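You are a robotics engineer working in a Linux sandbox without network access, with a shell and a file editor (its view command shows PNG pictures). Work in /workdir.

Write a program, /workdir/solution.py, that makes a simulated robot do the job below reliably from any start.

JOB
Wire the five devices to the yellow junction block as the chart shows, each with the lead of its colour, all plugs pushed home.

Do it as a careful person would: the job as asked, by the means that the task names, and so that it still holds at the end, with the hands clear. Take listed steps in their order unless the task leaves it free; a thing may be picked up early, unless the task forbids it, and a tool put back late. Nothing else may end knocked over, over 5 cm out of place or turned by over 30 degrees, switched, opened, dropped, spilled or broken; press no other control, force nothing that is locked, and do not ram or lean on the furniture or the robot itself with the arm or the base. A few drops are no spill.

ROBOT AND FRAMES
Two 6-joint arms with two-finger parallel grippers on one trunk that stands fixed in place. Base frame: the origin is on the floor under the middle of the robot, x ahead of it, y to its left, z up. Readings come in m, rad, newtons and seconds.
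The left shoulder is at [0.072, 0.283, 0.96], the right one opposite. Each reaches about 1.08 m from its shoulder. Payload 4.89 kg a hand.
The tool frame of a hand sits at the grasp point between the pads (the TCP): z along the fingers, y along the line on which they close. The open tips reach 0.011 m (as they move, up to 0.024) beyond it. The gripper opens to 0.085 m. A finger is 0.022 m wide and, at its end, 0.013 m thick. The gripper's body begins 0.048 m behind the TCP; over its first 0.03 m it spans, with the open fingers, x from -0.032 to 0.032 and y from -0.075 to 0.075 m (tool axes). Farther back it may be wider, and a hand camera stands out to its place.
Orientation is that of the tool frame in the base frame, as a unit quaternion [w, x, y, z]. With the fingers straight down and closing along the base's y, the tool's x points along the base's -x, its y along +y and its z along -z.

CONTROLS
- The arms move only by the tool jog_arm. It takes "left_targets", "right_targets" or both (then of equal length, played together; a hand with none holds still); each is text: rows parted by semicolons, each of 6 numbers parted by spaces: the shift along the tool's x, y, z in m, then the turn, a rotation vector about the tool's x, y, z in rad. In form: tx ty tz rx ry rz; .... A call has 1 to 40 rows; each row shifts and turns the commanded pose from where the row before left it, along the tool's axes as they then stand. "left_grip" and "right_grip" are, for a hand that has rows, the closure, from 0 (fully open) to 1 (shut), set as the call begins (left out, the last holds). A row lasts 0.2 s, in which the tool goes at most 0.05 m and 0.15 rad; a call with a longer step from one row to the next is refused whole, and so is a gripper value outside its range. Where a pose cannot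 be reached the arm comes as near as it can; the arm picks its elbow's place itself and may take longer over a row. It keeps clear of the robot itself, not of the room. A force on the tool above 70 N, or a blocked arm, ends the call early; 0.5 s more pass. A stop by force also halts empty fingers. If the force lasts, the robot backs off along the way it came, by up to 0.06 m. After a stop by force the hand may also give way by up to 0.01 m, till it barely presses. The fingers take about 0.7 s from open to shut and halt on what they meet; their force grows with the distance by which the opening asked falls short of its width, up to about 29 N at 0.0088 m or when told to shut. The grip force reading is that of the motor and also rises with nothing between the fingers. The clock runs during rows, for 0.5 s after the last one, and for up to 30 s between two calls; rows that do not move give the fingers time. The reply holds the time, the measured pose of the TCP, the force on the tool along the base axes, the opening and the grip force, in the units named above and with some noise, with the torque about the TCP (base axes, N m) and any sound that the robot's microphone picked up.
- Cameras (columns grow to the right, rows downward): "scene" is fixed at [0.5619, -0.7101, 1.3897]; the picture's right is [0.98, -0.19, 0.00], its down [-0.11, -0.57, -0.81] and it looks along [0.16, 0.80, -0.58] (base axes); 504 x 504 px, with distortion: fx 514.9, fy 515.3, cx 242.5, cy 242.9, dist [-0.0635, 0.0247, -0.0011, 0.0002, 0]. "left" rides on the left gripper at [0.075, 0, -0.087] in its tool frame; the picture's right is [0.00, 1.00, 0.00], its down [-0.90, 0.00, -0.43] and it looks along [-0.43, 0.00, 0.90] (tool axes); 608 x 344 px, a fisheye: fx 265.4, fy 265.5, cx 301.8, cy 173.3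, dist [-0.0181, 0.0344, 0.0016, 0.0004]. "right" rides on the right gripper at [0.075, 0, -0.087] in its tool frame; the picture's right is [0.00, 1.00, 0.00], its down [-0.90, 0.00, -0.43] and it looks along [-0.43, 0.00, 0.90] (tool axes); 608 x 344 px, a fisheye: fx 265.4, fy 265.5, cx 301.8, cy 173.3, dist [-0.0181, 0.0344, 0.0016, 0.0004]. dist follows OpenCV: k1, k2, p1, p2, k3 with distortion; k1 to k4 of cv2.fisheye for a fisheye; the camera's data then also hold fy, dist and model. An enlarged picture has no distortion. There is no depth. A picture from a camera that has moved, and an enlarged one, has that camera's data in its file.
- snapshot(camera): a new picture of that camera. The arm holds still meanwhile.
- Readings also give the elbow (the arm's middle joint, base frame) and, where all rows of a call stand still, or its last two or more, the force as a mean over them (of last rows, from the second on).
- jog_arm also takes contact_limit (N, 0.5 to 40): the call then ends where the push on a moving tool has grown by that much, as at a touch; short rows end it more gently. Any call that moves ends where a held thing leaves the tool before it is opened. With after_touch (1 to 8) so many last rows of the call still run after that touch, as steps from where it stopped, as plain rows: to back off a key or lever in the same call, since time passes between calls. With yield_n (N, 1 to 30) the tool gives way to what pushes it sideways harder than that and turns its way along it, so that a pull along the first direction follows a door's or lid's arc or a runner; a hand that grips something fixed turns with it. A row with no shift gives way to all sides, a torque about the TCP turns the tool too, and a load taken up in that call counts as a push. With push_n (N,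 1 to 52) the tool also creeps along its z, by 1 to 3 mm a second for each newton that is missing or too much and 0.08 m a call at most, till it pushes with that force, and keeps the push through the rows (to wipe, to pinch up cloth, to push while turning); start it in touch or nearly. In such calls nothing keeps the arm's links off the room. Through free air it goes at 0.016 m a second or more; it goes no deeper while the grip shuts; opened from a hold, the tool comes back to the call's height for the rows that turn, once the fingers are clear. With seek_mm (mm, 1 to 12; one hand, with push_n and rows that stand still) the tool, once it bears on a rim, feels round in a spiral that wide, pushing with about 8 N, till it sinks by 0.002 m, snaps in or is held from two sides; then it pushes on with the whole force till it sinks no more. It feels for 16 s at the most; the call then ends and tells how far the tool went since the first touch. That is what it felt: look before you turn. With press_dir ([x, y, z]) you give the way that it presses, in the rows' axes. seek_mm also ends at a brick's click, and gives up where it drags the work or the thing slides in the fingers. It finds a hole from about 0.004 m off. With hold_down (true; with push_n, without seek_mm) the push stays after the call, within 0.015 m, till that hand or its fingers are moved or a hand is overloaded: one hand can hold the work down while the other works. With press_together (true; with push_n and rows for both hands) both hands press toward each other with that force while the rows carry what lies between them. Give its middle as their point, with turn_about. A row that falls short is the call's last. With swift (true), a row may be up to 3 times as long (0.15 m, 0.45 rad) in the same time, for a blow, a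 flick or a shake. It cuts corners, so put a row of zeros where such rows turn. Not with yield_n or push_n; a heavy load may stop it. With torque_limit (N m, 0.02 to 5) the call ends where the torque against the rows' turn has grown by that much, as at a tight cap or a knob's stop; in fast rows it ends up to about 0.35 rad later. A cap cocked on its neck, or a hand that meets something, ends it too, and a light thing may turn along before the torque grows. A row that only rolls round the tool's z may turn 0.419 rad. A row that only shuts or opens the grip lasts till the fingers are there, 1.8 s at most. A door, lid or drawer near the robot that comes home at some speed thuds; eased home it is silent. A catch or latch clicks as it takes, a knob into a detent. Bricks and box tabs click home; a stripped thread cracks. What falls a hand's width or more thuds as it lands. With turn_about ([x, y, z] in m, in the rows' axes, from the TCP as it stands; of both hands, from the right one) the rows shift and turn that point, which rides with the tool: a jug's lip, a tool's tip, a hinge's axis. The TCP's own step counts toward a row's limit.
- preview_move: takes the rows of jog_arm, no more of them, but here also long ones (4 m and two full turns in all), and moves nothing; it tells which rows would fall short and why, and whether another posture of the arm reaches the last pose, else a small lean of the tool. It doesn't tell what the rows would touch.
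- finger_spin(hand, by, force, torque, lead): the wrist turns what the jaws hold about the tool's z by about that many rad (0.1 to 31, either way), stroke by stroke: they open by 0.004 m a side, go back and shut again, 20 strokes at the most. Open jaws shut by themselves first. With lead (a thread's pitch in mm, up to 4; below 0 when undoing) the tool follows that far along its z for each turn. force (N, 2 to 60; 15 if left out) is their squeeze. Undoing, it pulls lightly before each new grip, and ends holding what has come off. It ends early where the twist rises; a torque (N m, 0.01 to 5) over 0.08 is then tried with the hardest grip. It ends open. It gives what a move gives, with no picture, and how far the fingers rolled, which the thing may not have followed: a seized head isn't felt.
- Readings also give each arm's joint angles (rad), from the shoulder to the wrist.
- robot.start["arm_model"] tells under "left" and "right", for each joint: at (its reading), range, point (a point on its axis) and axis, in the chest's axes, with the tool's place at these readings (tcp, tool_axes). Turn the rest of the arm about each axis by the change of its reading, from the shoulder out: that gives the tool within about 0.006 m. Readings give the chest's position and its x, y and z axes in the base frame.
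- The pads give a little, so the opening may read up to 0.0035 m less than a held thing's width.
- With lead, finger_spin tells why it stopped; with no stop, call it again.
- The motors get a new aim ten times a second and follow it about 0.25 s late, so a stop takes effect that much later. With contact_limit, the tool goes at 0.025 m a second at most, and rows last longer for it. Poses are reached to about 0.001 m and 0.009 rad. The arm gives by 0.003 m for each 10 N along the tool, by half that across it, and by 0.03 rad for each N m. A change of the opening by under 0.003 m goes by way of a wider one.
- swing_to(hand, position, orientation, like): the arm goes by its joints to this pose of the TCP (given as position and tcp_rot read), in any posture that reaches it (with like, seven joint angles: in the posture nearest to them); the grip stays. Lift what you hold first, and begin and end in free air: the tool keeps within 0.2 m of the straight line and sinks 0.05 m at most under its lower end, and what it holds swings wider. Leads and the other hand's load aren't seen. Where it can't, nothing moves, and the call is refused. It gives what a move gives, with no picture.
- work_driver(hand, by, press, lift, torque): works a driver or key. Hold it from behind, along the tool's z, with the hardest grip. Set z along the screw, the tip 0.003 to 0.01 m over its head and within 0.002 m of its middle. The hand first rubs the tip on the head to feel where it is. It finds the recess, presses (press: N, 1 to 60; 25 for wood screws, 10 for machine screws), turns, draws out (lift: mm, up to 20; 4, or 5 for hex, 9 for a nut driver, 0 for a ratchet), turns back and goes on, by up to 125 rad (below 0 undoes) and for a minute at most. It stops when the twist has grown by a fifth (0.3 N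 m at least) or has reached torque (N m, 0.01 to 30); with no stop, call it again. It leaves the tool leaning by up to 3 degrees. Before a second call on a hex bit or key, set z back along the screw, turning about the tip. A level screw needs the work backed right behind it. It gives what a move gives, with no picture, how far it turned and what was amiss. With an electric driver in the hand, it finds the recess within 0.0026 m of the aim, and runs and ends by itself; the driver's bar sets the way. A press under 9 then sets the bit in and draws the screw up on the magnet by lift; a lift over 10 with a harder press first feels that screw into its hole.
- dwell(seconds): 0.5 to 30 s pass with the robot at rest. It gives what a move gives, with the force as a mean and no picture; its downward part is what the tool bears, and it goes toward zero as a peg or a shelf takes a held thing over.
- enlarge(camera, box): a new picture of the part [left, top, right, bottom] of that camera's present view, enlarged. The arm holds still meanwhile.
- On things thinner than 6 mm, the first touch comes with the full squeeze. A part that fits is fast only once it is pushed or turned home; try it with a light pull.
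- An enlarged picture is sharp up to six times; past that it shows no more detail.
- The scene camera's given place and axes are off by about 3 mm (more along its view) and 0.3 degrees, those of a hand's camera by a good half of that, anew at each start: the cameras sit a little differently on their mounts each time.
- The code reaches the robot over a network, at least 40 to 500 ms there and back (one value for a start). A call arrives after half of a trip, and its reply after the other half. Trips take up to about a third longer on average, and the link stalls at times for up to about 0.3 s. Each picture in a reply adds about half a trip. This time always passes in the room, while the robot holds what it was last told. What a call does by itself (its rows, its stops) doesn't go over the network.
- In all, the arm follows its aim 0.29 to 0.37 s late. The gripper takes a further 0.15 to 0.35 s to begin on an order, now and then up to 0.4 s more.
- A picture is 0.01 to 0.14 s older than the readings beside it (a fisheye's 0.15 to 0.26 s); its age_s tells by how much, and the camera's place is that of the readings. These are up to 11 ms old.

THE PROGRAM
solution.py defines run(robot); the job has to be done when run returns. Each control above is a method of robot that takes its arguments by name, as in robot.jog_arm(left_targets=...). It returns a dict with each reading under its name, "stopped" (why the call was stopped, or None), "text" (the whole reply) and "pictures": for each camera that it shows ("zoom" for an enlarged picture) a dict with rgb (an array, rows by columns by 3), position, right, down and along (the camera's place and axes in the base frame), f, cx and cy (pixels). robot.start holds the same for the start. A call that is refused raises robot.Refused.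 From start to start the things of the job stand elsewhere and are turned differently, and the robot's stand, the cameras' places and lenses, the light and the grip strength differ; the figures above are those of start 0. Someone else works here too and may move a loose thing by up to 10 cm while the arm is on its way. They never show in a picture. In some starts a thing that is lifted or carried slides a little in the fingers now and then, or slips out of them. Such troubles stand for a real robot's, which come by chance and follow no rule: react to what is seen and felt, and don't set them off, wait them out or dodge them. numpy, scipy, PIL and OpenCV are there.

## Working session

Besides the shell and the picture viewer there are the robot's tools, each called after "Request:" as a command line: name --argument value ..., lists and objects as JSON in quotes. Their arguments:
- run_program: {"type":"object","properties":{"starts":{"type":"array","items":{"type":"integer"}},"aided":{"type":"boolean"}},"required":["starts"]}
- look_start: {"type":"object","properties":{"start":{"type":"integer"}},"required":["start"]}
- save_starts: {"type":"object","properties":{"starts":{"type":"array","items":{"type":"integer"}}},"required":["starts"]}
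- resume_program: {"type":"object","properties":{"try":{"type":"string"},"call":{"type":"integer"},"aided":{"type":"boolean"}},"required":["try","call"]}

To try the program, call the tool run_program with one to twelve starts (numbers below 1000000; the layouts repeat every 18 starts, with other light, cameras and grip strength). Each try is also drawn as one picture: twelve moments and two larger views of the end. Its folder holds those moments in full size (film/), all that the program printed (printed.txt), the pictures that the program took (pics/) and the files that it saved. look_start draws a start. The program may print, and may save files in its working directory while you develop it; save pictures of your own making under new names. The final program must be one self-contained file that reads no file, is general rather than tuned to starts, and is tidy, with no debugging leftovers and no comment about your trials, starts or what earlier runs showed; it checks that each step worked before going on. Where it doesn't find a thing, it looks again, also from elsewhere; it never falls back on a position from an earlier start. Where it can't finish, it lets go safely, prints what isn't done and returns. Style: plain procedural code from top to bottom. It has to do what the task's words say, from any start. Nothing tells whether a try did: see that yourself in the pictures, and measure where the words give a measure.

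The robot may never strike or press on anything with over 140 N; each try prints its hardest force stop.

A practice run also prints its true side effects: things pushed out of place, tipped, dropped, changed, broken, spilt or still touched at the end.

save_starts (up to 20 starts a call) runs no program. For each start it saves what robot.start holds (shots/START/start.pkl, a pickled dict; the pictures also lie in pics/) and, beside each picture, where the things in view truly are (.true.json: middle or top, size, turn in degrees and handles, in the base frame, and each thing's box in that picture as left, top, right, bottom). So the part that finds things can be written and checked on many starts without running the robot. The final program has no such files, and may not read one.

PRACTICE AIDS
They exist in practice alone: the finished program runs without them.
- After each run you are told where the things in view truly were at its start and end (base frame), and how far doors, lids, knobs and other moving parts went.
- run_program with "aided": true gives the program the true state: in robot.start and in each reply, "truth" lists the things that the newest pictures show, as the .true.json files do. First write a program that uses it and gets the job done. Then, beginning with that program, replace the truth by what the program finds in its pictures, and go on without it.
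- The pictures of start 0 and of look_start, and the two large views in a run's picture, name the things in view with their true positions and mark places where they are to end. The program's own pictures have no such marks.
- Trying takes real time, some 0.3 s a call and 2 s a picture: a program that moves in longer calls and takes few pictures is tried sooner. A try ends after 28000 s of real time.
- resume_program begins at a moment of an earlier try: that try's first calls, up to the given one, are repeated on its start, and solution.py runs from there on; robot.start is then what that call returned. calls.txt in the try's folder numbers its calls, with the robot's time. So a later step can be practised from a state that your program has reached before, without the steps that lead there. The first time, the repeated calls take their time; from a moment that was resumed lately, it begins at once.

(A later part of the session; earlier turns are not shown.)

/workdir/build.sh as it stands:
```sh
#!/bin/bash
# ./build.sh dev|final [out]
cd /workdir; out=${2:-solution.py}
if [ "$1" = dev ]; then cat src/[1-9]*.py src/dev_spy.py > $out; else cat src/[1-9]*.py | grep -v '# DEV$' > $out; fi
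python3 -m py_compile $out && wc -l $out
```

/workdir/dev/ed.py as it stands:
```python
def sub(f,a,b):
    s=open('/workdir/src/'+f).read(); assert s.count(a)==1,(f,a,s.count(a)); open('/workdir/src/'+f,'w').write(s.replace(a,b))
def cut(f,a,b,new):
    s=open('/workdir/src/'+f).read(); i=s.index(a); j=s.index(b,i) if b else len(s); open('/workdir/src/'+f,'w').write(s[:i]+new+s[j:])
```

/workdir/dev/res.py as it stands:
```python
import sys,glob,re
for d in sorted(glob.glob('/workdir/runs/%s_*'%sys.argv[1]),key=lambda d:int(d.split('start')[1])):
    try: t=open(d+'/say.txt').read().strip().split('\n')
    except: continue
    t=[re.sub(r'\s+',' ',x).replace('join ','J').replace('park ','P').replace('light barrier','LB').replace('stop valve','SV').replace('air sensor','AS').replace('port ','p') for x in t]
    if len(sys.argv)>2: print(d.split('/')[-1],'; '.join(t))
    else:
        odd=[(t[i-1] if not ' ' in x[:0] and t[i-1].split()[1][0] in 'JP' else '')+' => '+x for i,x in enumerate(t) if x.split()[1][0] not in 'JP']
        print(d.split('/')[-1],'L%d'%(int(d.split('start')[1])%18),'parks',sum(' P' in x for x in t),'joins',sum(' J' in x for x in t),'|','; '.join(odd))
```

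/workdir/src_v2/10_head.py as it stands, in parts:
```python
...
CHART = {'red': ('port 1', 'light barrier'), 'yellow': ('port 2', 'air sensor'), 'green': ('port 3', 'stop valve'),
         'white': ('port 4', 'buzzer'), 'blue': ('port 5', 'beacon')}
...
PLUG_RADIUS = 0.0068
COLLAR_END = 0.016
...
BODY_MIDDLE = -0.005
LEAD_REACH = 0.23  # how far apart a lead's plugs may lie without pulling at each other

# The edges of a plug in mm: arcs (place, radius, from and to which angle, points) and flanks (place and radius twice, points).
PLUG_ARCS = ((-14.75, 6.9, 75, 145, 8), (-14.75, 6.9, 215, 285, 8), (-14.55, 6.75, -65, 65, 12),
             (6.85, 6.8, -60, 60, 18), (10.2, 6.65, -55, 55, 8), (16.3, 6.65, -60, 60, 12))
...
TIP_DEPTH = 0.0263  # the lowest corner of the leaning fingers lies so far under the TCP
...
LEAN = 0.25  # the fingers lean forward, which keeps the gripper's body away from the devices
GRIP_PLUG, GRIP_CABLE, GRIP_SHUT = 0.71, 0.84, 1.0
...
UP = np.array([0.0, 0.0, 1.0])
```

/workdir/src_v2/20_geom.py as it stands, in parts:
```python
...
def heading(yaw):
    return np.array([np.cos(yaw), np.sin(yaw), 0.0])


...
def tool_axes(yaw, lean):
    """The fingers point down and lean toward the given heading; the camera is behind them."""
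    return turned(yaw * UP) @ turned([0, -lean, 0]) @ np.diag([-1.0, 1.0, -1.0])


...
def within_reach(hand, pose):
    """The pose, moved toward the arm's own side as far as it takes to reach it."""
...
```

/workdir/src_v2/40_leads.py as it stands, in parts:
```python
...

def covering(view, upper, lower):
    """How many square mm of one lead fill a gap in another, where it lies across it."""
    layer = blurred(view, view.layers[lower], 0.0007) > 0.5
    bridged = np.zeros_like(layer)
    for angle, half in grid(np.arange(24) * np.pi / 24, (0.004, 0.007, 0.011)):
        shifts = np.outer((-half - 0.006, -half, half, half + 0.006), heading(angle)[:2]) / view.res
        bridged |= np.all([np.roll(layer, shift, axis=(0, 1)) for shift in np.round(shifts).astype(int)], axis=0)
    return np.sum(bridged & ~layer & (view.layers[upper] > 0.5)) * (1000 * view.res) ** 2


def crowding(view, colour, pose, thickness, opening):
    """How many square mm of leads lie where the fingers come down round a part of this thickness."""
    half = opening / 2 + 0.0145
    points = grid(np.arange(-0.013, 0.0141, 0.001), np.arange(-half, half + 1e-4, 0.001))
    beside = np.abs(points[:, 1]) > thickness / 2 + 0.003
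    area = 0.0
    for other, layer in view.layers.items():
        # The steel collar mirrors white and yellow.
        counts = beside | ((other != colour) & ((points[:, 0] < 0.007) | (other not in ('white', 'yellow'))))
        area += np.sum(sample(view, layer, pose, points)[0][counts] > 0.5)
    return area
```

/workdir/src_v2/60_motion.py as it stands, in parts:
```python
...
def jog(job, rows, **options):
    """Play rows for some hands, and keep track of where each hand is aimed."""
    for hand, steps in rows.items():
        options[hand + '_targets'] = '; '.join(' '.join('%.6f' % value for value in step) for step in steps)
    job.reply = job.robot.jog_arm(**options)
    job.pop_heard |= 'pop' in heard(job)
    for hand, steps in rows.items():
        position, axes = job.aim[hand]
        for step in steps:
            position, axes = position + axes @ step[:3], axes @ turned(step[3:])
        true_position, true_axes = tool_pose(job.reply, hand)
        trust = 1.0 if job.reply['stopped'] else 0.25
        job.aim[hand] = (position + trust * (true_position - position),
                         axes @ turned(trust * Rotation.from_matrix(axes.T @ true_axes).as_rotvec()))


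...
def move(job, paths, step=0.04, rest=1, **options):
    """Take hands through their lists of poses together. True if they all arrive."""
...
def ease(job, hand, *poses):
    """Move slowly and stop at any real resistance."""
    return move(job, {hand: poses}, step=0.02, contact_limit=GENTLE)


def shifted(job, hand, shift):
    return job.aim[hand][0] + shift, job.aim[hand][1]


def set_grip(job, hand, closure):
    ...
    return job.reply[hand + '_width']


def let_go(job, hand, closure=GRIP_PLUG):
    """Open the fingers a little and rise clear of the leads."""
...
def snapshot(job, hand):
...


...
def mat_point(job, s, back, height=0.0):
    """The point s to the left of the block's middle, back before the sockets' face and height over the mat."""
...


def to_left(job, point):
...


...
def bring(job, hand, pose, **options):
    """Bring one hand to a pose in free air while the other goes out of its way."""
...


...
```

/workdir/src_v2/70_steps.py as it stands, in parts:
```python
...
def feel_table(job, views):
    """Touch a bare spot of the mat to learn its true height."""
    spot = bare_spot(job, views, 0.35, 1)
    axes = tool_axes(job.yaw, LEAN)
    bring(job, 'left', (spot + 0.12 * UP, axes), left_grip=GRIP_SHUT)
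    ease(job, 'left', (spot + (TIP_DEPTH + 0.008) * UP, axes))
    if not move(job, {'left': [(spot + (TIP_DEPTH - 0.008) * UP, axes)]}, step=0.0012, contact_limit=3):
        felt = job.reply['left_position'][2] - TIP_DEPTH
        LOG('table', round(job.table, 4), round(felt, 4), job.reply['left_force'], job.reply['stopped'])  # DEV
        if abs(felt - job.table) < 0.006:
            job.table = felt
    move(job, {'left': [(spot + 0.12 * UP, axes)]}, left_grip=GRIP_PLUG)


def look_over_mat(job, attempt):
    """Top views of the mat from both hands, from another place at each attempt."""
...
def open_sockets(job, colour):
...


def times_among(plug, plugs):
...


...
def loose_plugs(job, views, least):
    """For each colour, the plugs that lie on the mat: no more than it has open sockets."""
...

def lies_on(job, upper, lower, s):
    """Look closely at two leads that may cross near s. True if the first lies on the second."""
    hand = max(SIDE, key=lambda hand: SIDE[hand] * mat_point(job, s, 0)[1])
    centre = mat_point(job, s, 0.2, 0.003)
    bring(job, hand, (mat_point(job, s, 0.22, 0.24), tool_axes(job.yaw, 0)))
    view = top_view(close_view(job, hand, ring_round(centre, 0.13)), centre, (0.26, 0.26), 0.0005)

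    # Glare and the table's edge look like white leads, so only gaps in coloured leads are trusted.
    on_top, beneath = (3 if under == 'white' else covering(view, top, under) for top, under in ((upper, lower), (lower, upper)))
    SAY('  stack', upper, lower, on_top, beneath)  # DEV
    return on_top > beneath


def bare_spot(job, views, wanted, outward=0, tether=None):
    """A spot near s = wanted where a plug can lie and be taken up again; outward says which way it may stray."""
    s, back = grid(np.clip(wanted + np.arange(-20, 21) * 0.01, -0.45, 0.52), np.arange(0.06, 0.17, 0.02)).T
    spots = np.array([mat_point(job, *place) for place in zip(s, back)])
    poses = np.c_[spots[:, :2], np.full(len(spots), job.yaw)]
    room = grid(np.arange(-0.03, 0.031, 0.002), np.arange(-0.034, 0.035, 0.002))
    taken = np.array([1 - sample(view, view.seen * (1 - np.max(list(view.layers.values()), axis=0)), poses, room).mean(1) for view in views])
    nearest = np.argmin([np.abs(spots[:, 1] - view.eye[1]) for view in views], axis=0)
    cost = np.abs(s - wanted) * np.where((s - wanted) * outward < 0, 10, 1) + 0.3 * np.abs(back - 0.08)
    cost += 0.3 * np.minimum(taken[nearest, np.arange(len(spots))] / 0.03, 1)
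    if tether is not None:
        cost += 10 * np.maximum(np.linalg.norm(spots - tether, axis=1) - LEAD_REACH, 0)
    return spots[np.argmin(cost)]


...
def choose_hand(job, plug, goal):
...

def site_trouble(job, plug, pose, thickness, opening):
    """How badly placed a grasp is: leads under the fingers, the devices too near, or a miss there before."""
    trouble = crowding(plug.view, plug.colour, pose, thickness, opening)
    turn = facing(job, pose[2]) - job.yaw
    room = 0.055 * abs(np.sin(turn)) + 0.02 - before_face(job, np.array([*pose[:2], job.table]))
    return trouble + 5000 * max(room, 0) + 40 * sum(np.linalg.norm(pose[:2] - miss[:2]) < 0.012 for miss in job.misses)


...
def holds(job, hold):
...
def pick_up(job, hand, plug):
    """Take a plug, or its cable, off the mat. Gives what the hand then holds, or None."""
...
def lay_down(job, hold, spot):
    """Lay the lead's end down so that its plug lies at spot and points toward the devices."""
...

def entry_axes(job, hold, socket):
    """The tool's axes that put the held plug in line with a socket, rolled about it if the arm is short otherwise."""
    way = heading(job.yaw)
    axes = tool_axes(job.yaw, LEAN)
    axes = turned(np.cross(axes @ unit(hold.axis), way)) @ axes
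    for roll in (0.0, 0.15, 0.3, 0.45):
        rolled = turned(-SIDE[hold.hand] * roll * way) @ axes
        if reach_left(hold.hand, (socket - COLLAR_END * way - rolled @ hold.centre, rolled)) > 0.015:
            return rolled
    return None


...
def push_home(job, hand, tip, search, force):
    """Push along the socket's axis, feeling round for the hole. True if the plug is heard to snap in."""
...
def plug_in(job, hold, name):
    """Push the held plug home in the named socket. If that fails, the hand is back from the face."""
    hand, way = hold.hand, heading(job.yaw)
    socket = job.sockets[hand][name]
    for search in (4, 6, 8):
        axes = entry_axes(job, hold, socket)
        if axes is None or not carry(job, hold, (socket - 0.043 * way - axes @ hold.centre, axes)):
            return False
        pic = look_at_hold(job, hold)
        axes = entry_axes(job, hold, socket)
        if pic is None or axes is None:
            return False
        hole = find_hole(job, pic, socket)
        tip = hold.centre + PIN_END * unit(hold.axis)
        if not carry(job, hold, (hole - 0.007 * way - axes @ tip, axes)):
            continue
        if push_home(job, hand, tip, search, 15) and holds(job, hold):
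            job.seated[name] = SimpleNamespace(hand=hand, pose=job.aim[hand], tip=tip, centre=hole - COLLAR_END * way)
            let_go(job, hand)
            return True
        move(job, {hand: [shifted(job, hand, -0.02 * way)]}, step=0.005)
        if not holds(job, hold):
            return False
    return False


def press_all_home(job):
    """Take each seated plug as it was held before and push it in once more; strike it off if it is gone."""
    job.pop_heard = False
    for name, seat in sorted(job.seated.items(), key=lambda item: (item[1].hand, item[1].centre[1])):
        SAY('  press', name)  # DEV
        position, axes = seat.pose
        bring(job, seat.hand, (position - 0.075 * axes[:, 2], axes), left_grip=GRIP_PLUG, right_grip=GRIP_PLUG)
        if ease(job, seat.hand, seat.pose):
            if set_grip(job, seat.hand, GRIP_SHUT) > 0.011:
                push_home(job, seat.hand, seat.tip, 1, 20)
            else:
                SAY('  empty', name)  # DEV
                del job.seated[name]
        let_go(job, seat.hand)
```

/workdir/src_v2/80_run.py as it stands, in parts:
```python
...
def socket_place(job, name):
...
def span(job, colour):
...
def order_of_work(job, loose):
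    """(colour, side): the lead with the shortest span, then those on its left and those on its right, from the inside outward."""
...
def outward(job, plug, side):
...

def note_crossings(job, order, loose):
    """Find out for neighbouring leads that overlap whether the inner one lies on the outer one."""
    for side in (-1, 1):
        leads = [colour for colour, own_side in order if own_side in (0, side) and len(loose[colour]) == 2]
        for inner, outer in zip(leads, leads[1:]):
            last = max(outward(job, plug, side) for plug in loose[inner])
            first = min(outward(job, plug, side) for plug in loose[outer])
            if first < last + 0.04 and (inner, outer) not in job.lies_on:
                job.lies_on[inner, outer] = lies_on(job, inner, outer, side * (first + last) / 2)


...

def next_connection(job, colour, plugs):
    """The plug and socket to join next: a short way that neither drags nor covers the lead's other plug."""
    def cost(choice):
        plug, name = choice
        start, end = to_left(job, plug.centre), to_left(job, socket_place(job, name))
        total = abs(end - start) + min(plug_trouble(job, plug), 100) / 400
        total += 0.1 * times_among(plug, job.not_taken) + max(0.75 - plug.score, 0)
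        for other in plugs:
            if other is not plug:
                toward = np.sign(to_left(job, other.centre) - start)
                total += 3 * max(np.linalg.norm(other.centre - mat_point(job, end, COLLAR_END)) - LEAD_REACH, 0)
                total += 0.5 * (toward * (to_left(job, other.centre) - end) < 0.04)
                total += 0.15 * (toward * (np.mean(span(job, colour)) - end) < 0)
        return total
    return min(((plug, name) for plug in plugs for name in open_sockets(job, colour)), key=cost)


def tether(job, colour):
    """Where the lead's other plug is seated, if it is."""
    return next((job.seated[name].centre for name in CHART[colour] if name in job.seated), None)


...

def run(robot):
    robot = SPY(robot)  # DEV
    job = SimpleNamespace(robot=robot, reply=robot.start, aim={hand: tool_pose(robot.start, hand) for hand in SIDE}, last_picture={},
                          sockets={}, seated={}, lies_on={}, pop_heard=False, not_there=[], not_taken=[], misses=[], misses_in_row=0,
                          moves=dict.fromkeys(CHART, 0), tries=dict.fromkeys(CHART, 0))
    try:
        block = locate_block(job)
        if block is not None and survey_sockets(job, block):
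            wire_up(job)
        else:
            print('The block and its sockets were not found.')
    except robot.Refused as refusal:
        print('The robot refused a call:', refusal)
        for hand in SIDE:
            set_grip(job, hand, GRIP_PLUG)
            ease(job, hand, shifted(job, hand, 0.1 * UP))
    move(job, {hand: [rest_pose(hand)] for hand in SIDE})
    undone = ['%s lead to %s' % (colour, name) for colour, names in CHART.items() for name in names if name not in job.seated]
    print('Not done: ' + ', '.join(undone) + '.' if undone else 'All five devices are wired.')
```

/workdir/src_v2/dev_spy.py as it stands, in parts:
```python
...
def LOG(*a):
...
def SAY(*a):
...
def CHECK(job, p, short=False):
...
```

```bash
cd /workdir && python3 - <<'E'
exec(open('dev/ed.py').read())
cut('40_leads.py','def covering(','def crowding(','')
cut('60_motion.py','def lies_on(','def bare_spot(','')
sub('60_motion.py','''def bare_spot(job, views, wanted, outward=0, tether=None):
    """A spot near s = wanted where a plug can lie and be taken up again; outward says which way it may stray."""''','''def bare_spot(job, views, wanted, tether=None):
    """A spot near s = wanted where a plug can lie and be taken up again, within the lead's reach of a tether."""''') if 'def bare_spot' in open('src/60_motion.py').read() else None
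E
grep -n 'def bare_spot\|def lies_on\|^# ---' src/*
```

```text
src/20_geom.py:1:# ---------------------------------------------------------------- geometry
src/30_sockets.py:1:# ---------------------------------------------------------------- seeing the sockets
src/40_leads.py:1:# ---------------------------------------------------------------- seeing the leads
src/50_outline.py:1:# ---------------------------------------------------------------- seeing a plug from behind
src/60_motion.py:1:# ---------------------------------------------------------------- moving and taking pictures
src/70_steps.py:1:# ---------------------------------------------------------------- getting to know the place
src/70_steps.py:91:def lies_on(job, upper, lower, s):
src/70_steps.py:104:def bare_spot(job, views, wanted, outward=0, tether=None):
src/70_steps.py:119:# ---------------------------------------------------------------- handling a plug
src/80_run.py:1:# ---------------------------------------------------------------- the planTraceback (most recent call last):
  File "<stdin>", line 3, in <module>
  File "<string>", line 4, in cut
ValueError: substring not found
```

```bash
cd /workdir && python3 - <<'E'
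exec(open('dev/ed.py').read())
F='70_steps.py'
cut(F,'def lies_on(','def bare_spot(','')
sub(F,'''def bare_spot(job, views, wanted, outward=0, tether=None):
    """A spot near s = wanted where a plug can lie and be taken up again; outward says which way it may stray."""''','''def bare_spot(job, views, wanted, tether=None):
    """A spot near s = wanted where a plug can lie and be taken up again, within a lead's reach of the tether."""''')
sub(F,"np.abs(s - wanted) * np.where((s - wanted) * outward < 0, 10, 1) + ","np.abs(s - wanted) + ")
sub(F,"bare_spot(job, views, 0.35, 1)","bare_spot(job, views, 0.4)")
sub(F,"+ 40 * sum(np.linalg.norm(pose[:2] - miss[:2])","+ 13 * sum(np.linalg.norm(pose[:2] - miss[:2])")
sub(F,'''def entry_axes(''','''def lay_out(job, hold, s, side):
    """Lift the lead until it hangs free of all others, and lay it down in a U from s outward."""
    def pose(farther, back, height, lean):
        point = mat_point(job, s + side * farther, back, TIP_DEPTH + height - hold.behind)
        return within_reach(hold.hand, (point, tool_axes(job.yaw, lean)))

    rise = [pose(0.08, 0.11, 0.22, LEAN), pose(0, 0.07, HANGING_LENGTH + 0.03, 0.8)]
    descent = [pose(0, 0.16 + hold.behind, HANGING_LENGTH - 0.16, LEAN), pose(0.07, 0.16 + hold.behind, HANGING_LENGTH - 0.24, LEAN)]
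    if not hold.backward and ease(job, hold.hand, *rise) and holds(job, hold):
        job.robot.snapshot(camera='scene')  # DEV
        ease(job, hold.hand, *descent)
    lay_down(job, hold, mat_point(job, s + side * U_WIDTH, 0.08, PLUG_RADIUS))


def entry_axes(''')
sub(F,"pose(0.07, 0.16","pose(U_WIDTH, 0.16")
sub(F,"SimpleNamespace(hand=hand, pose=job.aim[hand], tip=tip, centre=hole - COLLAR_END * way)","SimpleNamespace(hold=hold, pose=job.aim[hand], tip=tip, centre=hole - COLLAR_END * way)")
cut(F,'def press_all_home(',None,'''def take_again(job, name):
    """Grip a seated plug as it was held before; strike it off if it is gone. True if the hand has it."""
    seat = job.seated[name]
    hand, (position, axes) = seat.hold.hand, seat.pose
    bring(job, hand, (position - 0.075 * axes[:, 2], axes), left_grip=GRIP_PLUG, right_grip=GRIP_PLUG)
    if not ease(job, hand, seat.pose):
        return False
    set_grip(job, hand, GRIP_SHUT)
    if not holds(job, seat.hold):
        SAY('  empty', name)  # DEV
        del job.seated[name]
    return name in job.seated


def press_all_home(job):
    """Push each seated plug in once more."""
    job.pop_heard = False
    for name, seat in sorted(job.seated.items(), key=lambda item: (item[1].hold.hand, item[1].centre[1])):
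        SAY('  press', name)  # DEV
        if take_again(job, name):
            push_home(job, seat.hold.hand, seat.tip, 1, 20)
        let_go(job, seat.hold.hand)


def start_over(job, name, s, side):
    """Unplug a lead whose other plug can't be got at, and lay it out afresh."""
    SAY('start over', name, '%.2f' % s)  # DEV
    hold, way = job.seated[name].hold, heading(job.yaw)
    if take_again(job, name) and move(job, {hold.hand: [shifted(job, hold.hand, -0.03 * way)]}, step=0.005, contact_limit=20):
        del job.seated[name]
        ease(job, hold.hand, shifted(job, hold.hand, 0.05 * UP))
        lay_out(job, hold, s, side)
    else:
        let_go(job, hold.hand)

''')
sub('10_head.py',"LEAD_REACH = 0.23  # how far apart a lead's plugs may lie without pulling at each other\n",
"LEAD_REACH = 0.23  # how far apart a lead's plugs may lie without pulling at each other\nHANGING_LENGTH = 0.385  # of a lead that is held by one plug\nU_WIDTH = 0.07  # how far apart its plugs are laid\n")
sub('60_motion.py',"trust = 1.0 if job.reply['stopped'] else 0.25","trust = 1.0 if job.reply['stopped'] or np.linalg.norm(true_position - position) > 0.008 else 0.25")
F='80_run.py'
cut(F,'def note_crossings(','def next_connection(','''def free_from(job, order, colour, side):
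    """How far out the lead has to lie, so that those connected before it will not cover it."""
    colours = [colour for colour, _ in order]
    earlier = [side * s for other in colours[:colours.index(colour)] for s in span(job, other)]
    return max(earlier) + 0.04 if earlier else min(side * s for s in span(job, colour)) - 0.03


def lead_in_the_way(job, order, loose, current):
    """The lead to lay out next, so that all lie side by side in their order: (colour, where to, side) or None."""
    stray = None
    for side in (1, -1):
        found, edge = None, -np.inf
        for colour, own_side in order:
            if own_side == -side or not loose[colour]:
                continue
            places = sorted(outward(job, plug, side) for plug in loose[colour])
            limit = max(edge + 0.04, free_from(job, order, colour, side))
            movable = len(open_sockets(job, colour)) == 2 and job.moves[colour] < 4
            edge = places[-1]
            if movable and colour != current and places[0] < limit < 0.46:
                found, edge = (colour, side * (limit + 0.03), side), limit + 0.05 + U_WIDTH
            elif movable and own_side == 0 and places[-1] > limit + 0.03 + U_WIDTH + 0.1:
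                stray, edge = (colour, side * (limit + 0.03), side), limit + 0.05 + U_WIDTH
        if found:
            return found
    return stray


''')
cut(F,'def tether(','def run(','''def seated_end(job, colour):
    """The socket that already holds one of the lead's plugs, or None."""
    return next((name for name in CHART[colour] if name in job.seated), None)


def make_room(job, plugs, s, side):
    """Lay a lead out from s outward, taking it by its outer plug if that can be had. True if the hand got hold of it."""
    plug = max(plugs, key=lambda plug: outward(job, plug, np.sign(s - to_left(job, plugs[0].centre))) - 0.06 * times_among(plug, job.not_taken) - max(0.75 - plug.score, 0))
    SAY('park', plug.colour, '%.2f>%.2f' % (to_left(job, plug.centre), s))  # DEV
    job.moves[plug.colour] += 1
    hold = pick_up(job, choose_hand(job, plug, mat_point(job, s, 0.05, 0.25)), plug)
    if hold:
        lay_out(job, hold, s, side)
    else:
        job.not_taken.append(plug)
    return hold is not None


def connect(job, views, plug, name):
    """Put a plug in its socket, or else lay it where it is easier to take. True if the hand got hold of it."""
    SAY('join', plug.colour, '%.2f' % to_left(job, plug.centre), name)  # DEV
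    hold = pick_up(job, choose_hand(job, plug, socket_place(job, name)), plug)
    if hold is None:
        job.not_taken.append(plug)
    elif hold.behind or hold.backward or not plug_in(job, hold, name):
        SAY('  relay', hold.behind, hold.backward, holds(job, hold))  # DEV
        other = seated_end(job, plug.colour)
        lay_down(job, hold, bare_spot(job, views, to_left(job, job.aim[hold.hand][0]), other and job.seated[other].centre))
    return hold is not None


def lead_in_turn(job, order):
    return next(((colour, side or 1) for colour, side in order if open_sockets(job, colour) and job.tries[colour] < 24), None)


def wire_up(job):
    views = look_over_mat(job, 0)
    order = order_of_work(job, loose_plugs(job, views, 0.55))
    LOG('order', order)  # DEV
    feel_table(job, views)
    setbacks = 0
    while turn := lead_in_turn(job, order):
        colour, side = turn
        views = look_over_mat(job, job.misses_in_row)
        patient = job.misses_in_row < 2
        loose = loose_plugs(job, views, 0.55 if patient else 0.42)
        LOG('\\nt=%.0f' % job.reply['time'], colour, {c[0]: [CHECK(job, p, True) for p in v] for c, v in loose.items()})  # DEV
        if setbacks >= 5 and seated_end(job, colour):
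            start_over(job, seated_end(job, colour), side * (free_from(job, order, colour, side) + 0.03), side)
            setbacks, got_hold = 0, True
        elif in_the_way := lead_in_the_way(job, order, loose, colour):
            got_hold = make_room(job, loose[in_the_way[0]], *in_the_way[1:])
        else:
            missing = len(open_sockets(job, colour))
            job.tries[colour] += 1
            got_hold = len(loose[colour]) >= (missing if patient else 1)
            SAY('  not seen', colour) if not got_hold else None  # DEV
            got_hold = got_hold and connect(job, views, *next_connection(job, colour, loose[colour]))
            setbacks = setbacks + 1 if len(open_sockets(job, colour)) == missing else 0
        SAY('  no hold') if not got_hold else None  # DEV
        job.misses_in_row = 0 if got_hold else job.misses_in_row + 1
        if not lead_in_turn(job, order):
            press_all_home(job)
        if job.pop_heard:
            press_all_home(job)


''')
sub(F,"seated={}, lies_on={}, ","seated={}, ")
E
cat > dev/plan.py <<'E'
exec(open('/workdir/dev/lib.py').read())
PORT={0:-.035,1:.015,2:-.135,3:-.135,4:-.135,6:.015,7:-.035,8:.015,9:-.085,10:-.035,13:-.035,14:-.135,15:.015,16:-.035,5:-.035,11:-.035,12:.015,17:.015}
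S={'light barrier':.285,'stop valve':.215,'buzzer':.145,'beacon':-.145,'air sensor':-.215,**{'port %d'%(k+1):.08-.04*k for k in range(5)}}
for L in range(18):
    P={}
    for f in glob.glob('/workdir/shots/%d/pics/*.true.json'%L):
        d=json.load(open(f)); d=d if isinstance(d,list) else d.get('things',d)
        for t in d:
            if 'plug' in t['name']: P.setdefault(t['name'].split()[0],set()).add(tuple(t['centre']))
    mid=np.array([.84,PORT[L],.785])
    job=SimpleNamespace(middle=mid,yaw=0.,table=.74,seated={},moves=dict.fromkeys(CHART,0),sockets={'left':{n:mid+[0,s,0] for n,s in S.items()}})
    loose={c:[SimpleNamespace(colour=c,centre=np.array(p)) for p in P[c]] for c in CHART}
    order=order_of_work(job,loose); out=' '.join(c[0]+'%.2f,%.2f'%tuple(sorted(to_left(job,p.centre) for p in loose[c])) for c in('yellow','blue','white','red','green'))+' =>'
    while w:=lead_in_the_way(job,order,loose,'blue'):
        c,s,side=w; job.moves[c]+=1; out+=' %s%.2f'%(c[0],s)
        loose[c]=[SimpleNamespace(colour=c,centre=mat_point(job,s+side*d,.1)) for d in(-.012,.07)]
    print(L,out)
E
python3 dev/plan.py
```

```text
0 y-0.19,-0.10 b-0.14,-0.05 w-0.01,0.08 r0.14,0.22 g0.26,0.35 => g0.38 r0.21 y-0.21
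1 y-0.26,-0.18 b-0.04,0.04 w-0.01,0.08 r0.11,0.19 g0.17,0.26 => g0.38 r0.21 y-0.22 b-0.15
2 y-0.21,-0.12 b-0.16,-0.07 w-0.11,-0.02 r0.03,0.12 g0.18,0.27 => g0.38 r0.21 w0.00 y-0.23
3 y-0.32,-0.23 b-0.14,-0.06 w0.00,0.06 r0.13,0.22 g0.18,0.26 => g0.38 r0.21
4 y-0.29,-0.21 b-0.15,-0.07 w-0.10,-0.02 r0.05,0.14 g0.32,0.41 => g0.38 r0.21 w-0.00
5 y-0.29,-0.20 b-0.15,-0.07 w-0.02,0.07 r0.15,0.23 g0.30,0.38 => g0.38 r0.21
6 y-0.32,-0.23 b-0.16,-0.07 w-0.01,0.08 r0.12,0.21 g0.16,0.25 => g0.38 r0.21
7 y-0.30,-0.21 b-0.13,-0.05 w0.01,0.10 r0.11,0.19 g0.29,0.38 => g0.38 r0.21
8 y-0.30,-0.22 b-0.16,-0.07 w-0.02,0.07 r0.14,0.23 g0.30,0.38 => g0.38 r0.21
9 y-0.31,-0.23 b-0.16,-0.07 w-0.02,0.07 r0.03,0.12 g0.32,0.41 => g0.38 r0.21
10 y-0.33,-0.24 b-0.13,-0.05 w-0.00,0.09 r0.04,0.13 g0.30,0.38 => g0.38 r0.21
11 y-0.33,-0.24 b-0.14,-0.06 w-0.01,0.08 r0.13,0.21 g0.29,0.37 => g0.38 r0.21
12 y-0.31,-0.22 b-0.15,-0.07 w-0.02,0.07 r0.13,0.22 g0.29,0.37 => g0.38 r0.21
13 y-0.31,-0.22 b-0.15,-0.06 w-0.00,0.08 r0.06,0.15 g0.29,0.38 => g0.38 r0.21
14 y-0.33,-0.24 b-0.16,-0.07 w-0.02,0.07 r0.13,0.20 g0.33,0.41 => g0.38 r0.21
15 y-0.19,-0.10 b-0.07,0.01 w-0.00,0.09 r0.13,0.22 g0.18,0.27 => g0.40 r0.24 w0.08 y-0.22
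16 y-0.20,-0.11 b-0.15,-0.06 w-0.02,0.07 r0.16,0.25 g0.27,0.35 => g0.38 r0.21 y-0.22
17 y-0.29,-0.20 b-0.13,-0.04 w0.01,0.10 r0.15,0.23 g0.30,0.39 => g0.38 r0.21
```

```bash
cd /workdir && python3 - <<'E'
exec(open('dev/ed.py').read())
F='80_run.py'
sub(F,"stray, edge = (colour, side * (limit + 0.03), side), limit + 0.05 + U_WIDTH","stray, edge = (colour, side * (limit + 0.03 + U_WIDTH), -side), limit + 0.05 + U_WIDTH")
sub(F,"outward(job, plug, np.sign(s - to_left(job, plugs[0].centre))) - 0.06","outward(job, plug, side) - 0.06")
E
python3 dev/plan.py | sed -n '2p;16p'; ./build.sh dev
```

```text
1 y-0.26,-0.18 b-0.04,0.04 w-0.01,0.08 r0.11,0.19 g0.17,0.26 => g0.38 r0.21 y-0.22 b-0.08
15 y-0.19,-0.10 b-0.07,0.01 w-0.00,0.09 r0.13,0.22 g0.18,0.27 => g0.40 r0.24 w0.08 y-0.22
1069 solution.py
```

Request:
run_program --starts '[85,74,73,51]' --aided true

```text
start 85: the program ran to its end; ended at 1717 s after 489 calls; force stops 0; side effects: none; picture: runs/016_start85/film.png
truly, at the start (base frame, m): green lead middle [0.642, 0.29, 0.743]; green plug middle [0.742, 0.347, 0.746], turned -83.0 degrees; green plug middle [0.752, 0.257, 0.746], turned -83.0 degrees; red lead middle [0.596, 0.039, 0.743]; red plug middle [0.684, 0.111, 0.746], turned -74.0 degrees; red plug middle [0.709, 0.025, 0.746], turned -74.0 degrees; white lead middle [0.674, 0.047, 0.744]; white plug middle [0.79, 0.042, 0.746], turned -118.0 degrees; white plug middle [0.747, -0.038, 0.746], turned -118.0 degrees; blue lead middle [0.632, -0.141, 0.743]; blue plug middle [0.737, -0.097, 0.746], turned -91.0 degrees; blue plug middle [0.736, -0.187, 0.746], turned -91.0 degrees; yellow lead middle [0.655, -0.281, 0.743]; yellow plug middle [0.765, -0.251, 0.746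], turned -98.0 degrees; yellow plug middle [0.753, -0.34, 0.746], turned -98.0 degrees
truly, at the end (base frame, m): green lead middle [0.738, 0.077, 0.781]; green plug middle [0.824, -0.035, 0.785], turned -91.0 degrees; green plug middle [0.824, 0.18, 0.785], turned -90.0 degrees; red lead middle [0.74, 0.136, 0.771]; red plug middle [0.824, 0.045, 0.785], turned -89.0 degrees; red plug middle [0.824, 0.25, 0.785], turned -90.0 degrees; white lead middle [0.73, 0.016, 0.764]; white plug middle [0.824, 0.11, 0.785], turned -90.0 degrees; white plug middle [0.824, -0.075, 0.784], turned -90.0 degrees; blue lead middle [0.722, -0.148, 0.763]; blue plug middle [0.824, -0.115, 0.785], turned -90.0 degrees; blue plug middle [0.824, -0.18, 0.785], turned -90.0 degrees; yellow lead middle [0.747, -0.123, 0.782]; yellow plug middle [0.824, -0.25, 0.785], turned -90.0 degrees; yellow plug middle [0.824, 0.005, 0.785], turned -89.0 degrees
All five devices are wired.

start 74: the program ran to its end; ended at 1191 s after 340 calls; force stops 0; side effects: none; picture: runs/016_start74/film.png
truly, at the start (base frame, m): green lead middle [0.65, 0.1, 0.743]; green plug middle [0.76, 0.13, 0.746], turned -98.0 degrees; green plug middle [0.748, 0.041, 0.746], turned -98.0 degrees; red lead middle [0.623, -0.078, 0.743]; red plug middle [0.718, -0.014, 0.746], turned -79.0 degrees; red plug middle [0.735, -0.103, 0.746], turned -79.0 degrees; white lead middle [0.691, -0.196, 0.743]; white plug middle [0.796, -0.152, 0.746], turned -91.0 degrees; white plug middle [0.796, -0.242, 0.746], turned -90.0 degrees; blue lead middle [0.646, -0.237, 0.744]; blue plug middle [0.757, -0.203, 0.746], turned -93.0 degrees; blue plug middle [0.745, -0.291, 0.746], turned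 -96.0 degrees; yellow lead middle [0.573, -0.321, 0.743]; yellow plug middle [0.67, -0.259, 0.747], turned -77.0 degrees; yellow plug middle [0.684, -0.348, 0.746], turned -82.0 degrees
truly, at the end (base frame, m): green lead middle [0.74, -0.026, 0.776]; green plug middle [0.824, -0.135, 0.785], turned -91.0 degrees; green plug middle [0.824, 0.08, 0.785], turned -90.0 degrees; red lead middle [0.733, 0.046, 0.763]; red plug middle [0.824, 0.15, 0.785], turned -90.0 degrees; red plug middle [0.824, -0.055, 0.785], turned -90.0 degrees; white lead middle [0.73, -0.083, 0.763]; white plug middle [0.824, 0.01, 0.785], turned -90.0 degrees; white plug middle [0.824, -0.175, 0.785], turned -90.0 degrees; blue lead middle [0.722, -0.248, 0.764]; blue plug middle [0.824, -0.215, 0.785], turned -90.0 degrees; blue plug middle [0.824, -0.28, 0.785], turned -90.0 degrees; yellow lead middle [0.746, -0.222, 0.781]; yellow plug middle [0.824, -0.35, 0.785], turned -91.0 degrees; yellow plug middle [0.824, -0.095, 0.785], turned -90.0 degrees
All five devices are wired.

start 73: the program ran to its end; ended at 1118 s after 328 calls; force stops 0; side effects: none; picture: runs/016_start73/film.png
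truly, at the start (base frame, m): green lead middle [0.639, 0.27, 0.743]; green plug middle [0.753, 0.27, 0.746], turned -113.0 degrees; green plug middle [0.718, 0.188, 0.746], turned -114.0 degrees; red lead middle [0.679, 0.221, 0.744]; red plug middle [0.793, 0.205, 0.746], turned -121.0 degrees; red plug middle [0.745, 0.128, 0.746], turned -121.0 degrees; white lead middle [0.735, 0.055, 0.743]; white plug middle [0.842, 0.095, 0.746], turned -92.0 degrees; white plug middle [0.838, 0.005, 0.746], turned -92.0 degrees; blue lead middle [0.636, -0.015, 0.743]; blue plug middle [0.723, 0.058, 0.747], turned -72.0 degrees; blue plug middle [0.75, -0.028, 0.746], turned -73.0 degrees; yellow lead middle [0.715, -0.26, 0.743]; yellow plug middle [0.781, -0.166, 0.746], turned -58.0 degrees; yellow plug middle [0.829, -0.242, 0.746], turned -58.0 degrees
truly, at the end (base frame, m): green lead middle [0.79, 0.124, 0.778]; green plug middle [0.874, 0.015, 0.785], turned -90.0 degrees; green plug middle [0.874, 0.23, 0.785], turned -90.0 degrees; red lead middle [0.782, 0.197, 0.765]; red plug middle [0.874, 0.3, 0.785], turned -90.0 degrees; red plug middle [0.874, 0.095, 0.785], turned -90.0 degrees; white lead middle [0.78, 0.067, 0.763]; white plug middle [0.874, 0.16, 0.785], turned -90.0 degrees; white plug middle [0.874, -0.025, 0.785], turned -90.0 degrees; blue lead middle [0.772, -0.097, 0.763]; blue plug middle [0.874, -0.065, 0.785], turned -91.0 degrees; blue plug middle [0.874, -0.13, 0.785], turned -90.0 degrees; yellow lead middle [0.797, -0.072, 0.781]; yellow plug middle [0.874, -0.2, 0.785], turned -91.0 degrees; yellow plug middle [0.874, 0.055, 0.785], turned -89.0 degrees
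All five devices are wired.

start 51: the program ran to its end; ended at 1107 s after 300 calls; force stops 0; side effects: none; picture: runs/016_start51/film.png
truly, at the start (base frame, m): green lead middle [0.621, 0.239, 0.742]; green plug middle [0.723, 0.29, 0.746], turned -87.0 degrees; green plug middle [0.728, 0.2, 0.747], turned -86.0 degrees; red lead middle [0.743, 0.185, 0.743]; red plug middle [0.847, 0.232, 0.746], turned -89.0 degrees; red plug middle [0.848, 0.142, 0.746], turned -89.0 degrees; white lead middle [0.737, 0.061, 0.743]; white plug middle [0.845, 0.101, 0.746], turned -94.0 degrees; white plug middle [0.839, 0.011, 0.746], turned -94.0 degrees; blue lead middle [0.693, -0.066, 0.743]; blue plug middle [0.759, 0.026, 0.747], turned -73.0 degrees; blue plug middle [0.786, -0.06, 0.746], turned -73.0 degrees; yellow lead middle [0.604, -0.115, 0.739]; yellow plug middle [0.715, -0.089, 0.747], turned -100.0 degrees; yellow plug middle [0.699, -0.178, 0.746], turned -100.0 degrees
truly, at the end (base frame, m): green lead middle [0.789, 0.124, 0.775]; green plug middle [0.874, 0.015, 0.785], turned -90.0 degrees; green plug middle [0.874, 0.23, 0.785], turned -90.0 degrees; red lead middle [0.783, 0.197, 0.763]; red plug middle [0.874, 0.3, 0.785], turned -90.0 degrees; red plug middle [0.874, 0.095, 0.785], turned -90.0 degrees; white lead middle [0.78, 0.065, 0.763]; white plug middle [0.874, 0.16, 0.785], turned -90.0 degrees; white plug middle [0.874, -0.025, 0.785], turned -90.0 degrees; blue lead middle [0.786, -0.12, 0.768]; blue plug middle [0.874, -0.065, 0.785], turned -89.0 degrees; blue plug middle [0.874, -0.13, 0.785], turned -90.0 degrees; yellow lead middle [0.799, -0.071, 0.777]; yellow plug middle [0.874, -0.2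, 0.785], turned -91.0 degrees; yellow plug middle [0.874, 0.055, 0.785], turned -90.0 degrees
All five devices are wired.
```

```bash
cd /workdir; python3 dev/res.py 016; for s in 85 74 73 51; do grep -v press runs/016_start$s/say.txt | tr '\n' ';' | sed 's/  */ /g; s/join/J/g; s/park/P/g'; echo; echo; done; python3 dev/at.py 016_start85 25 900 /tmp/a.png left
```

```text
016_start51 L15 parks 4 joins 10 | 728 Jyellow -0.30 p2 => 777 press p3;  => 812 press p1;  => 844 press buzzer;  => 876 press SV;  => 907 press LB;  => 940 press AS;  => 974 press beacon;  => 1007 press p5;  => 1039 press p4;  => 1071 press p2
016_start73 L1 parks 5 joins 11 | 430 Jwhite 0.10 buzzer => 455 no hold; 761 Jyellow -0.29 p2 => 806 press p3;  => 839 press p1;  => 870 press buzzer;  => 900 press SV;  => 930 press LB;  => 960 press AS;  => 992 press beacon;  => 1023 press p5;  => 1053 press p4;  => 1083 press p2
016_start74 L2 parks 5 joins 12 | 619 Jgreen 0.36 SV => 643 relay 0.0 False False; 650 Jgreen 0.28 SV => 667 relay 0.036 False True; 820 Jyellow -0.30 p2 => 868 press p3;  => 902 press buzzer;  => 934 press SV;  => 966 press LB;  => 997 press AS;  => 1030 press beacon;  => 1061 press p5;  => 1093 press p4;  => 1124 press p2;  => 1156 press p1
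016_start85 L13 parks 6 joins 24 | 106 Pred 0.15>0.21 => 128 no hold; 341 Jwhite 0.08 p4 => 361 no hold; 364 Jwhite 0.08 p4 => 384 no hold; 388 Jwhite 0.07 p4 => 409 no hold; 413 Jwhite 0.08 p4 => 432 no hold; 436 Jwhite 0.08 p4 => 456 no hold;  => 460 start over buzzer -0.01;  => 472 empty buzzer; 481 Pred 0.27>0.23 => 551 not seen white;  => 551 no hold;  => 555 not seen white;  => 555 no hold; 560 Jwhite 0.16 buzzer => 566 no hold; 570 Jwhite 0.14 buzzer => 578 no hold; 582 Jwhite 0.15 buzzer => 590 no hold; 594 Jwhite 0.14 buzzer => 603 no hold; 607 Jwhite 0.09 p4 => 627 relay 0.086 False True; 719 Pred 0.30>0.30 => 790 not seen white;  => 790 no hold;  => 794 not seen white;  => 794 no hold; 798 Jwhite 0.15 buzzer => 804 no hold; 808 Jwhite 0.14 buzzer => 814 no hold; 818 Jwhite 0.24 buzzer => 861 press buzzer;  => 893 press beacon;  => 928 press p5; 963 Jwhite 0.16 p4 => 983 relay 0.051000000000000004 False True; 1328 Jyellow -0.30 p2 => 1382 press p3;  => 1417 press p1;  => 1450 press buzzer;  => 1482 press SV;  => 1515 press LB;  => 1547 press AS;  => 1582 press beacon;  => 1614 press p5;  => 1648 press p4;  => 1680 press p2
35 P green 0.38>0.37;106 P red 0.15>0.21;128 no hold;132 P red 0.15>0.21;204 J blue -0.15 beacon;246 J blue -0.06 port 5;290 J white 0.09 buzzer;341 J white 0.08 port 4;361 no hold;364 J white 0.08 port 4;384 no hold;388 J white 0.07 port 4;409 no hold;413 J white 0.08 port 4;432 no hold;436 J white 0.08 port 4;456 no hold;460 start over buzzer -0.01;472 empty buzzer;481 P red 0.27>0.23;551 not seen white;551 no hold;555 not seen white;555 no hold;560 J white 0.16 buzzer;566 no hold;570 J white 0.14 buzzer;578 no hold;582 J white 0.15 buzzer;590 no hold;594 J white 0.14 buzzer;603 no hold;607 J white 0.09 port 4;627 relay 0.086 False True;648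 P green 0.45>0.46;719 P red 0.30>0.30;790 not seen white;790 no hold;794 not seen white;794 no hold;798 J white 0.15 buzzer;804 no hold;808 J white 0.14 buzzer;814 no hold;818 J white 0.24 buzzer;963 J white 0.16 port 4;983 relay 0.051000000000000004 False True;1002 J white 0.04 port 4;1049 J red 0.29 light barrier;1119 J red 0.38 port 1;1173 J green 0.45 stop valve;1227 J green 0.45 port 3;1288 J yellow -0.21 air sensor;1328 J yellow -0.30 port 2;

31 P green 0.26>0.38;100 P red 0.12>0.22;167 P white -0.01>0.00;234 P white 0.07>0.03;300 P yellow -0.21>-0.22;368 J blue -0.15 beacon;407 J blue -0.04 port 5;448 J white 0.10 buzzer;492 J white 0.01 port 4;537 J red 0.29 light barrier;573 J red 0.18 port 1;619 J green 0.36 stop valve;643 relay 0.0 False False;650 J green 0.28 stop valve;667 relay 0.036 False True;680 J green 0.32 stop valve;721 J green 0.44 port 3;776 J yellow -0.22 air sensor;820 J yellow -0.30 port 2;

30 P green 0.26>0.37;97 P red 0.19>0.21;163 P yellow -0.26>-0.22;227 P blue -0.04>-0.08;291 J blue -0.14 beacon;326 P white 0.08>0.03;390 J blue -0.04 port 5;430 J white 0.10 buzzer;455 no hold;458 J white 0.02 port 4;499 J white 0.10 buzzer;538 J red 0.29 light barrier;578 J red 0.20 port 1;622 J green 0.37 stop valve;668 J green 0.43 port 3;722 J yellow -0.21 air sensor;761 J yellow -0.29 port 2;

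34 P green 0.27>0.40;107 P red 0.22>0.24;176 P white 0.09>0.08;245 P yellow -0.19>-0.21;314 J blue -0.08 beacon;355 J blue 0.01 port 5;399 J white 0.15 buzzer;441 J white 0.05 port 4;486 J red 0.31 light barrier;529 J red 0.19 port 1;576 J green 0.39 stop valve;625 J green 0.45 port 3;684 J yellow -0.21 air sensor;728 J yellow -0.30 port 2;

141 141
(3096, 1830, 3)
```

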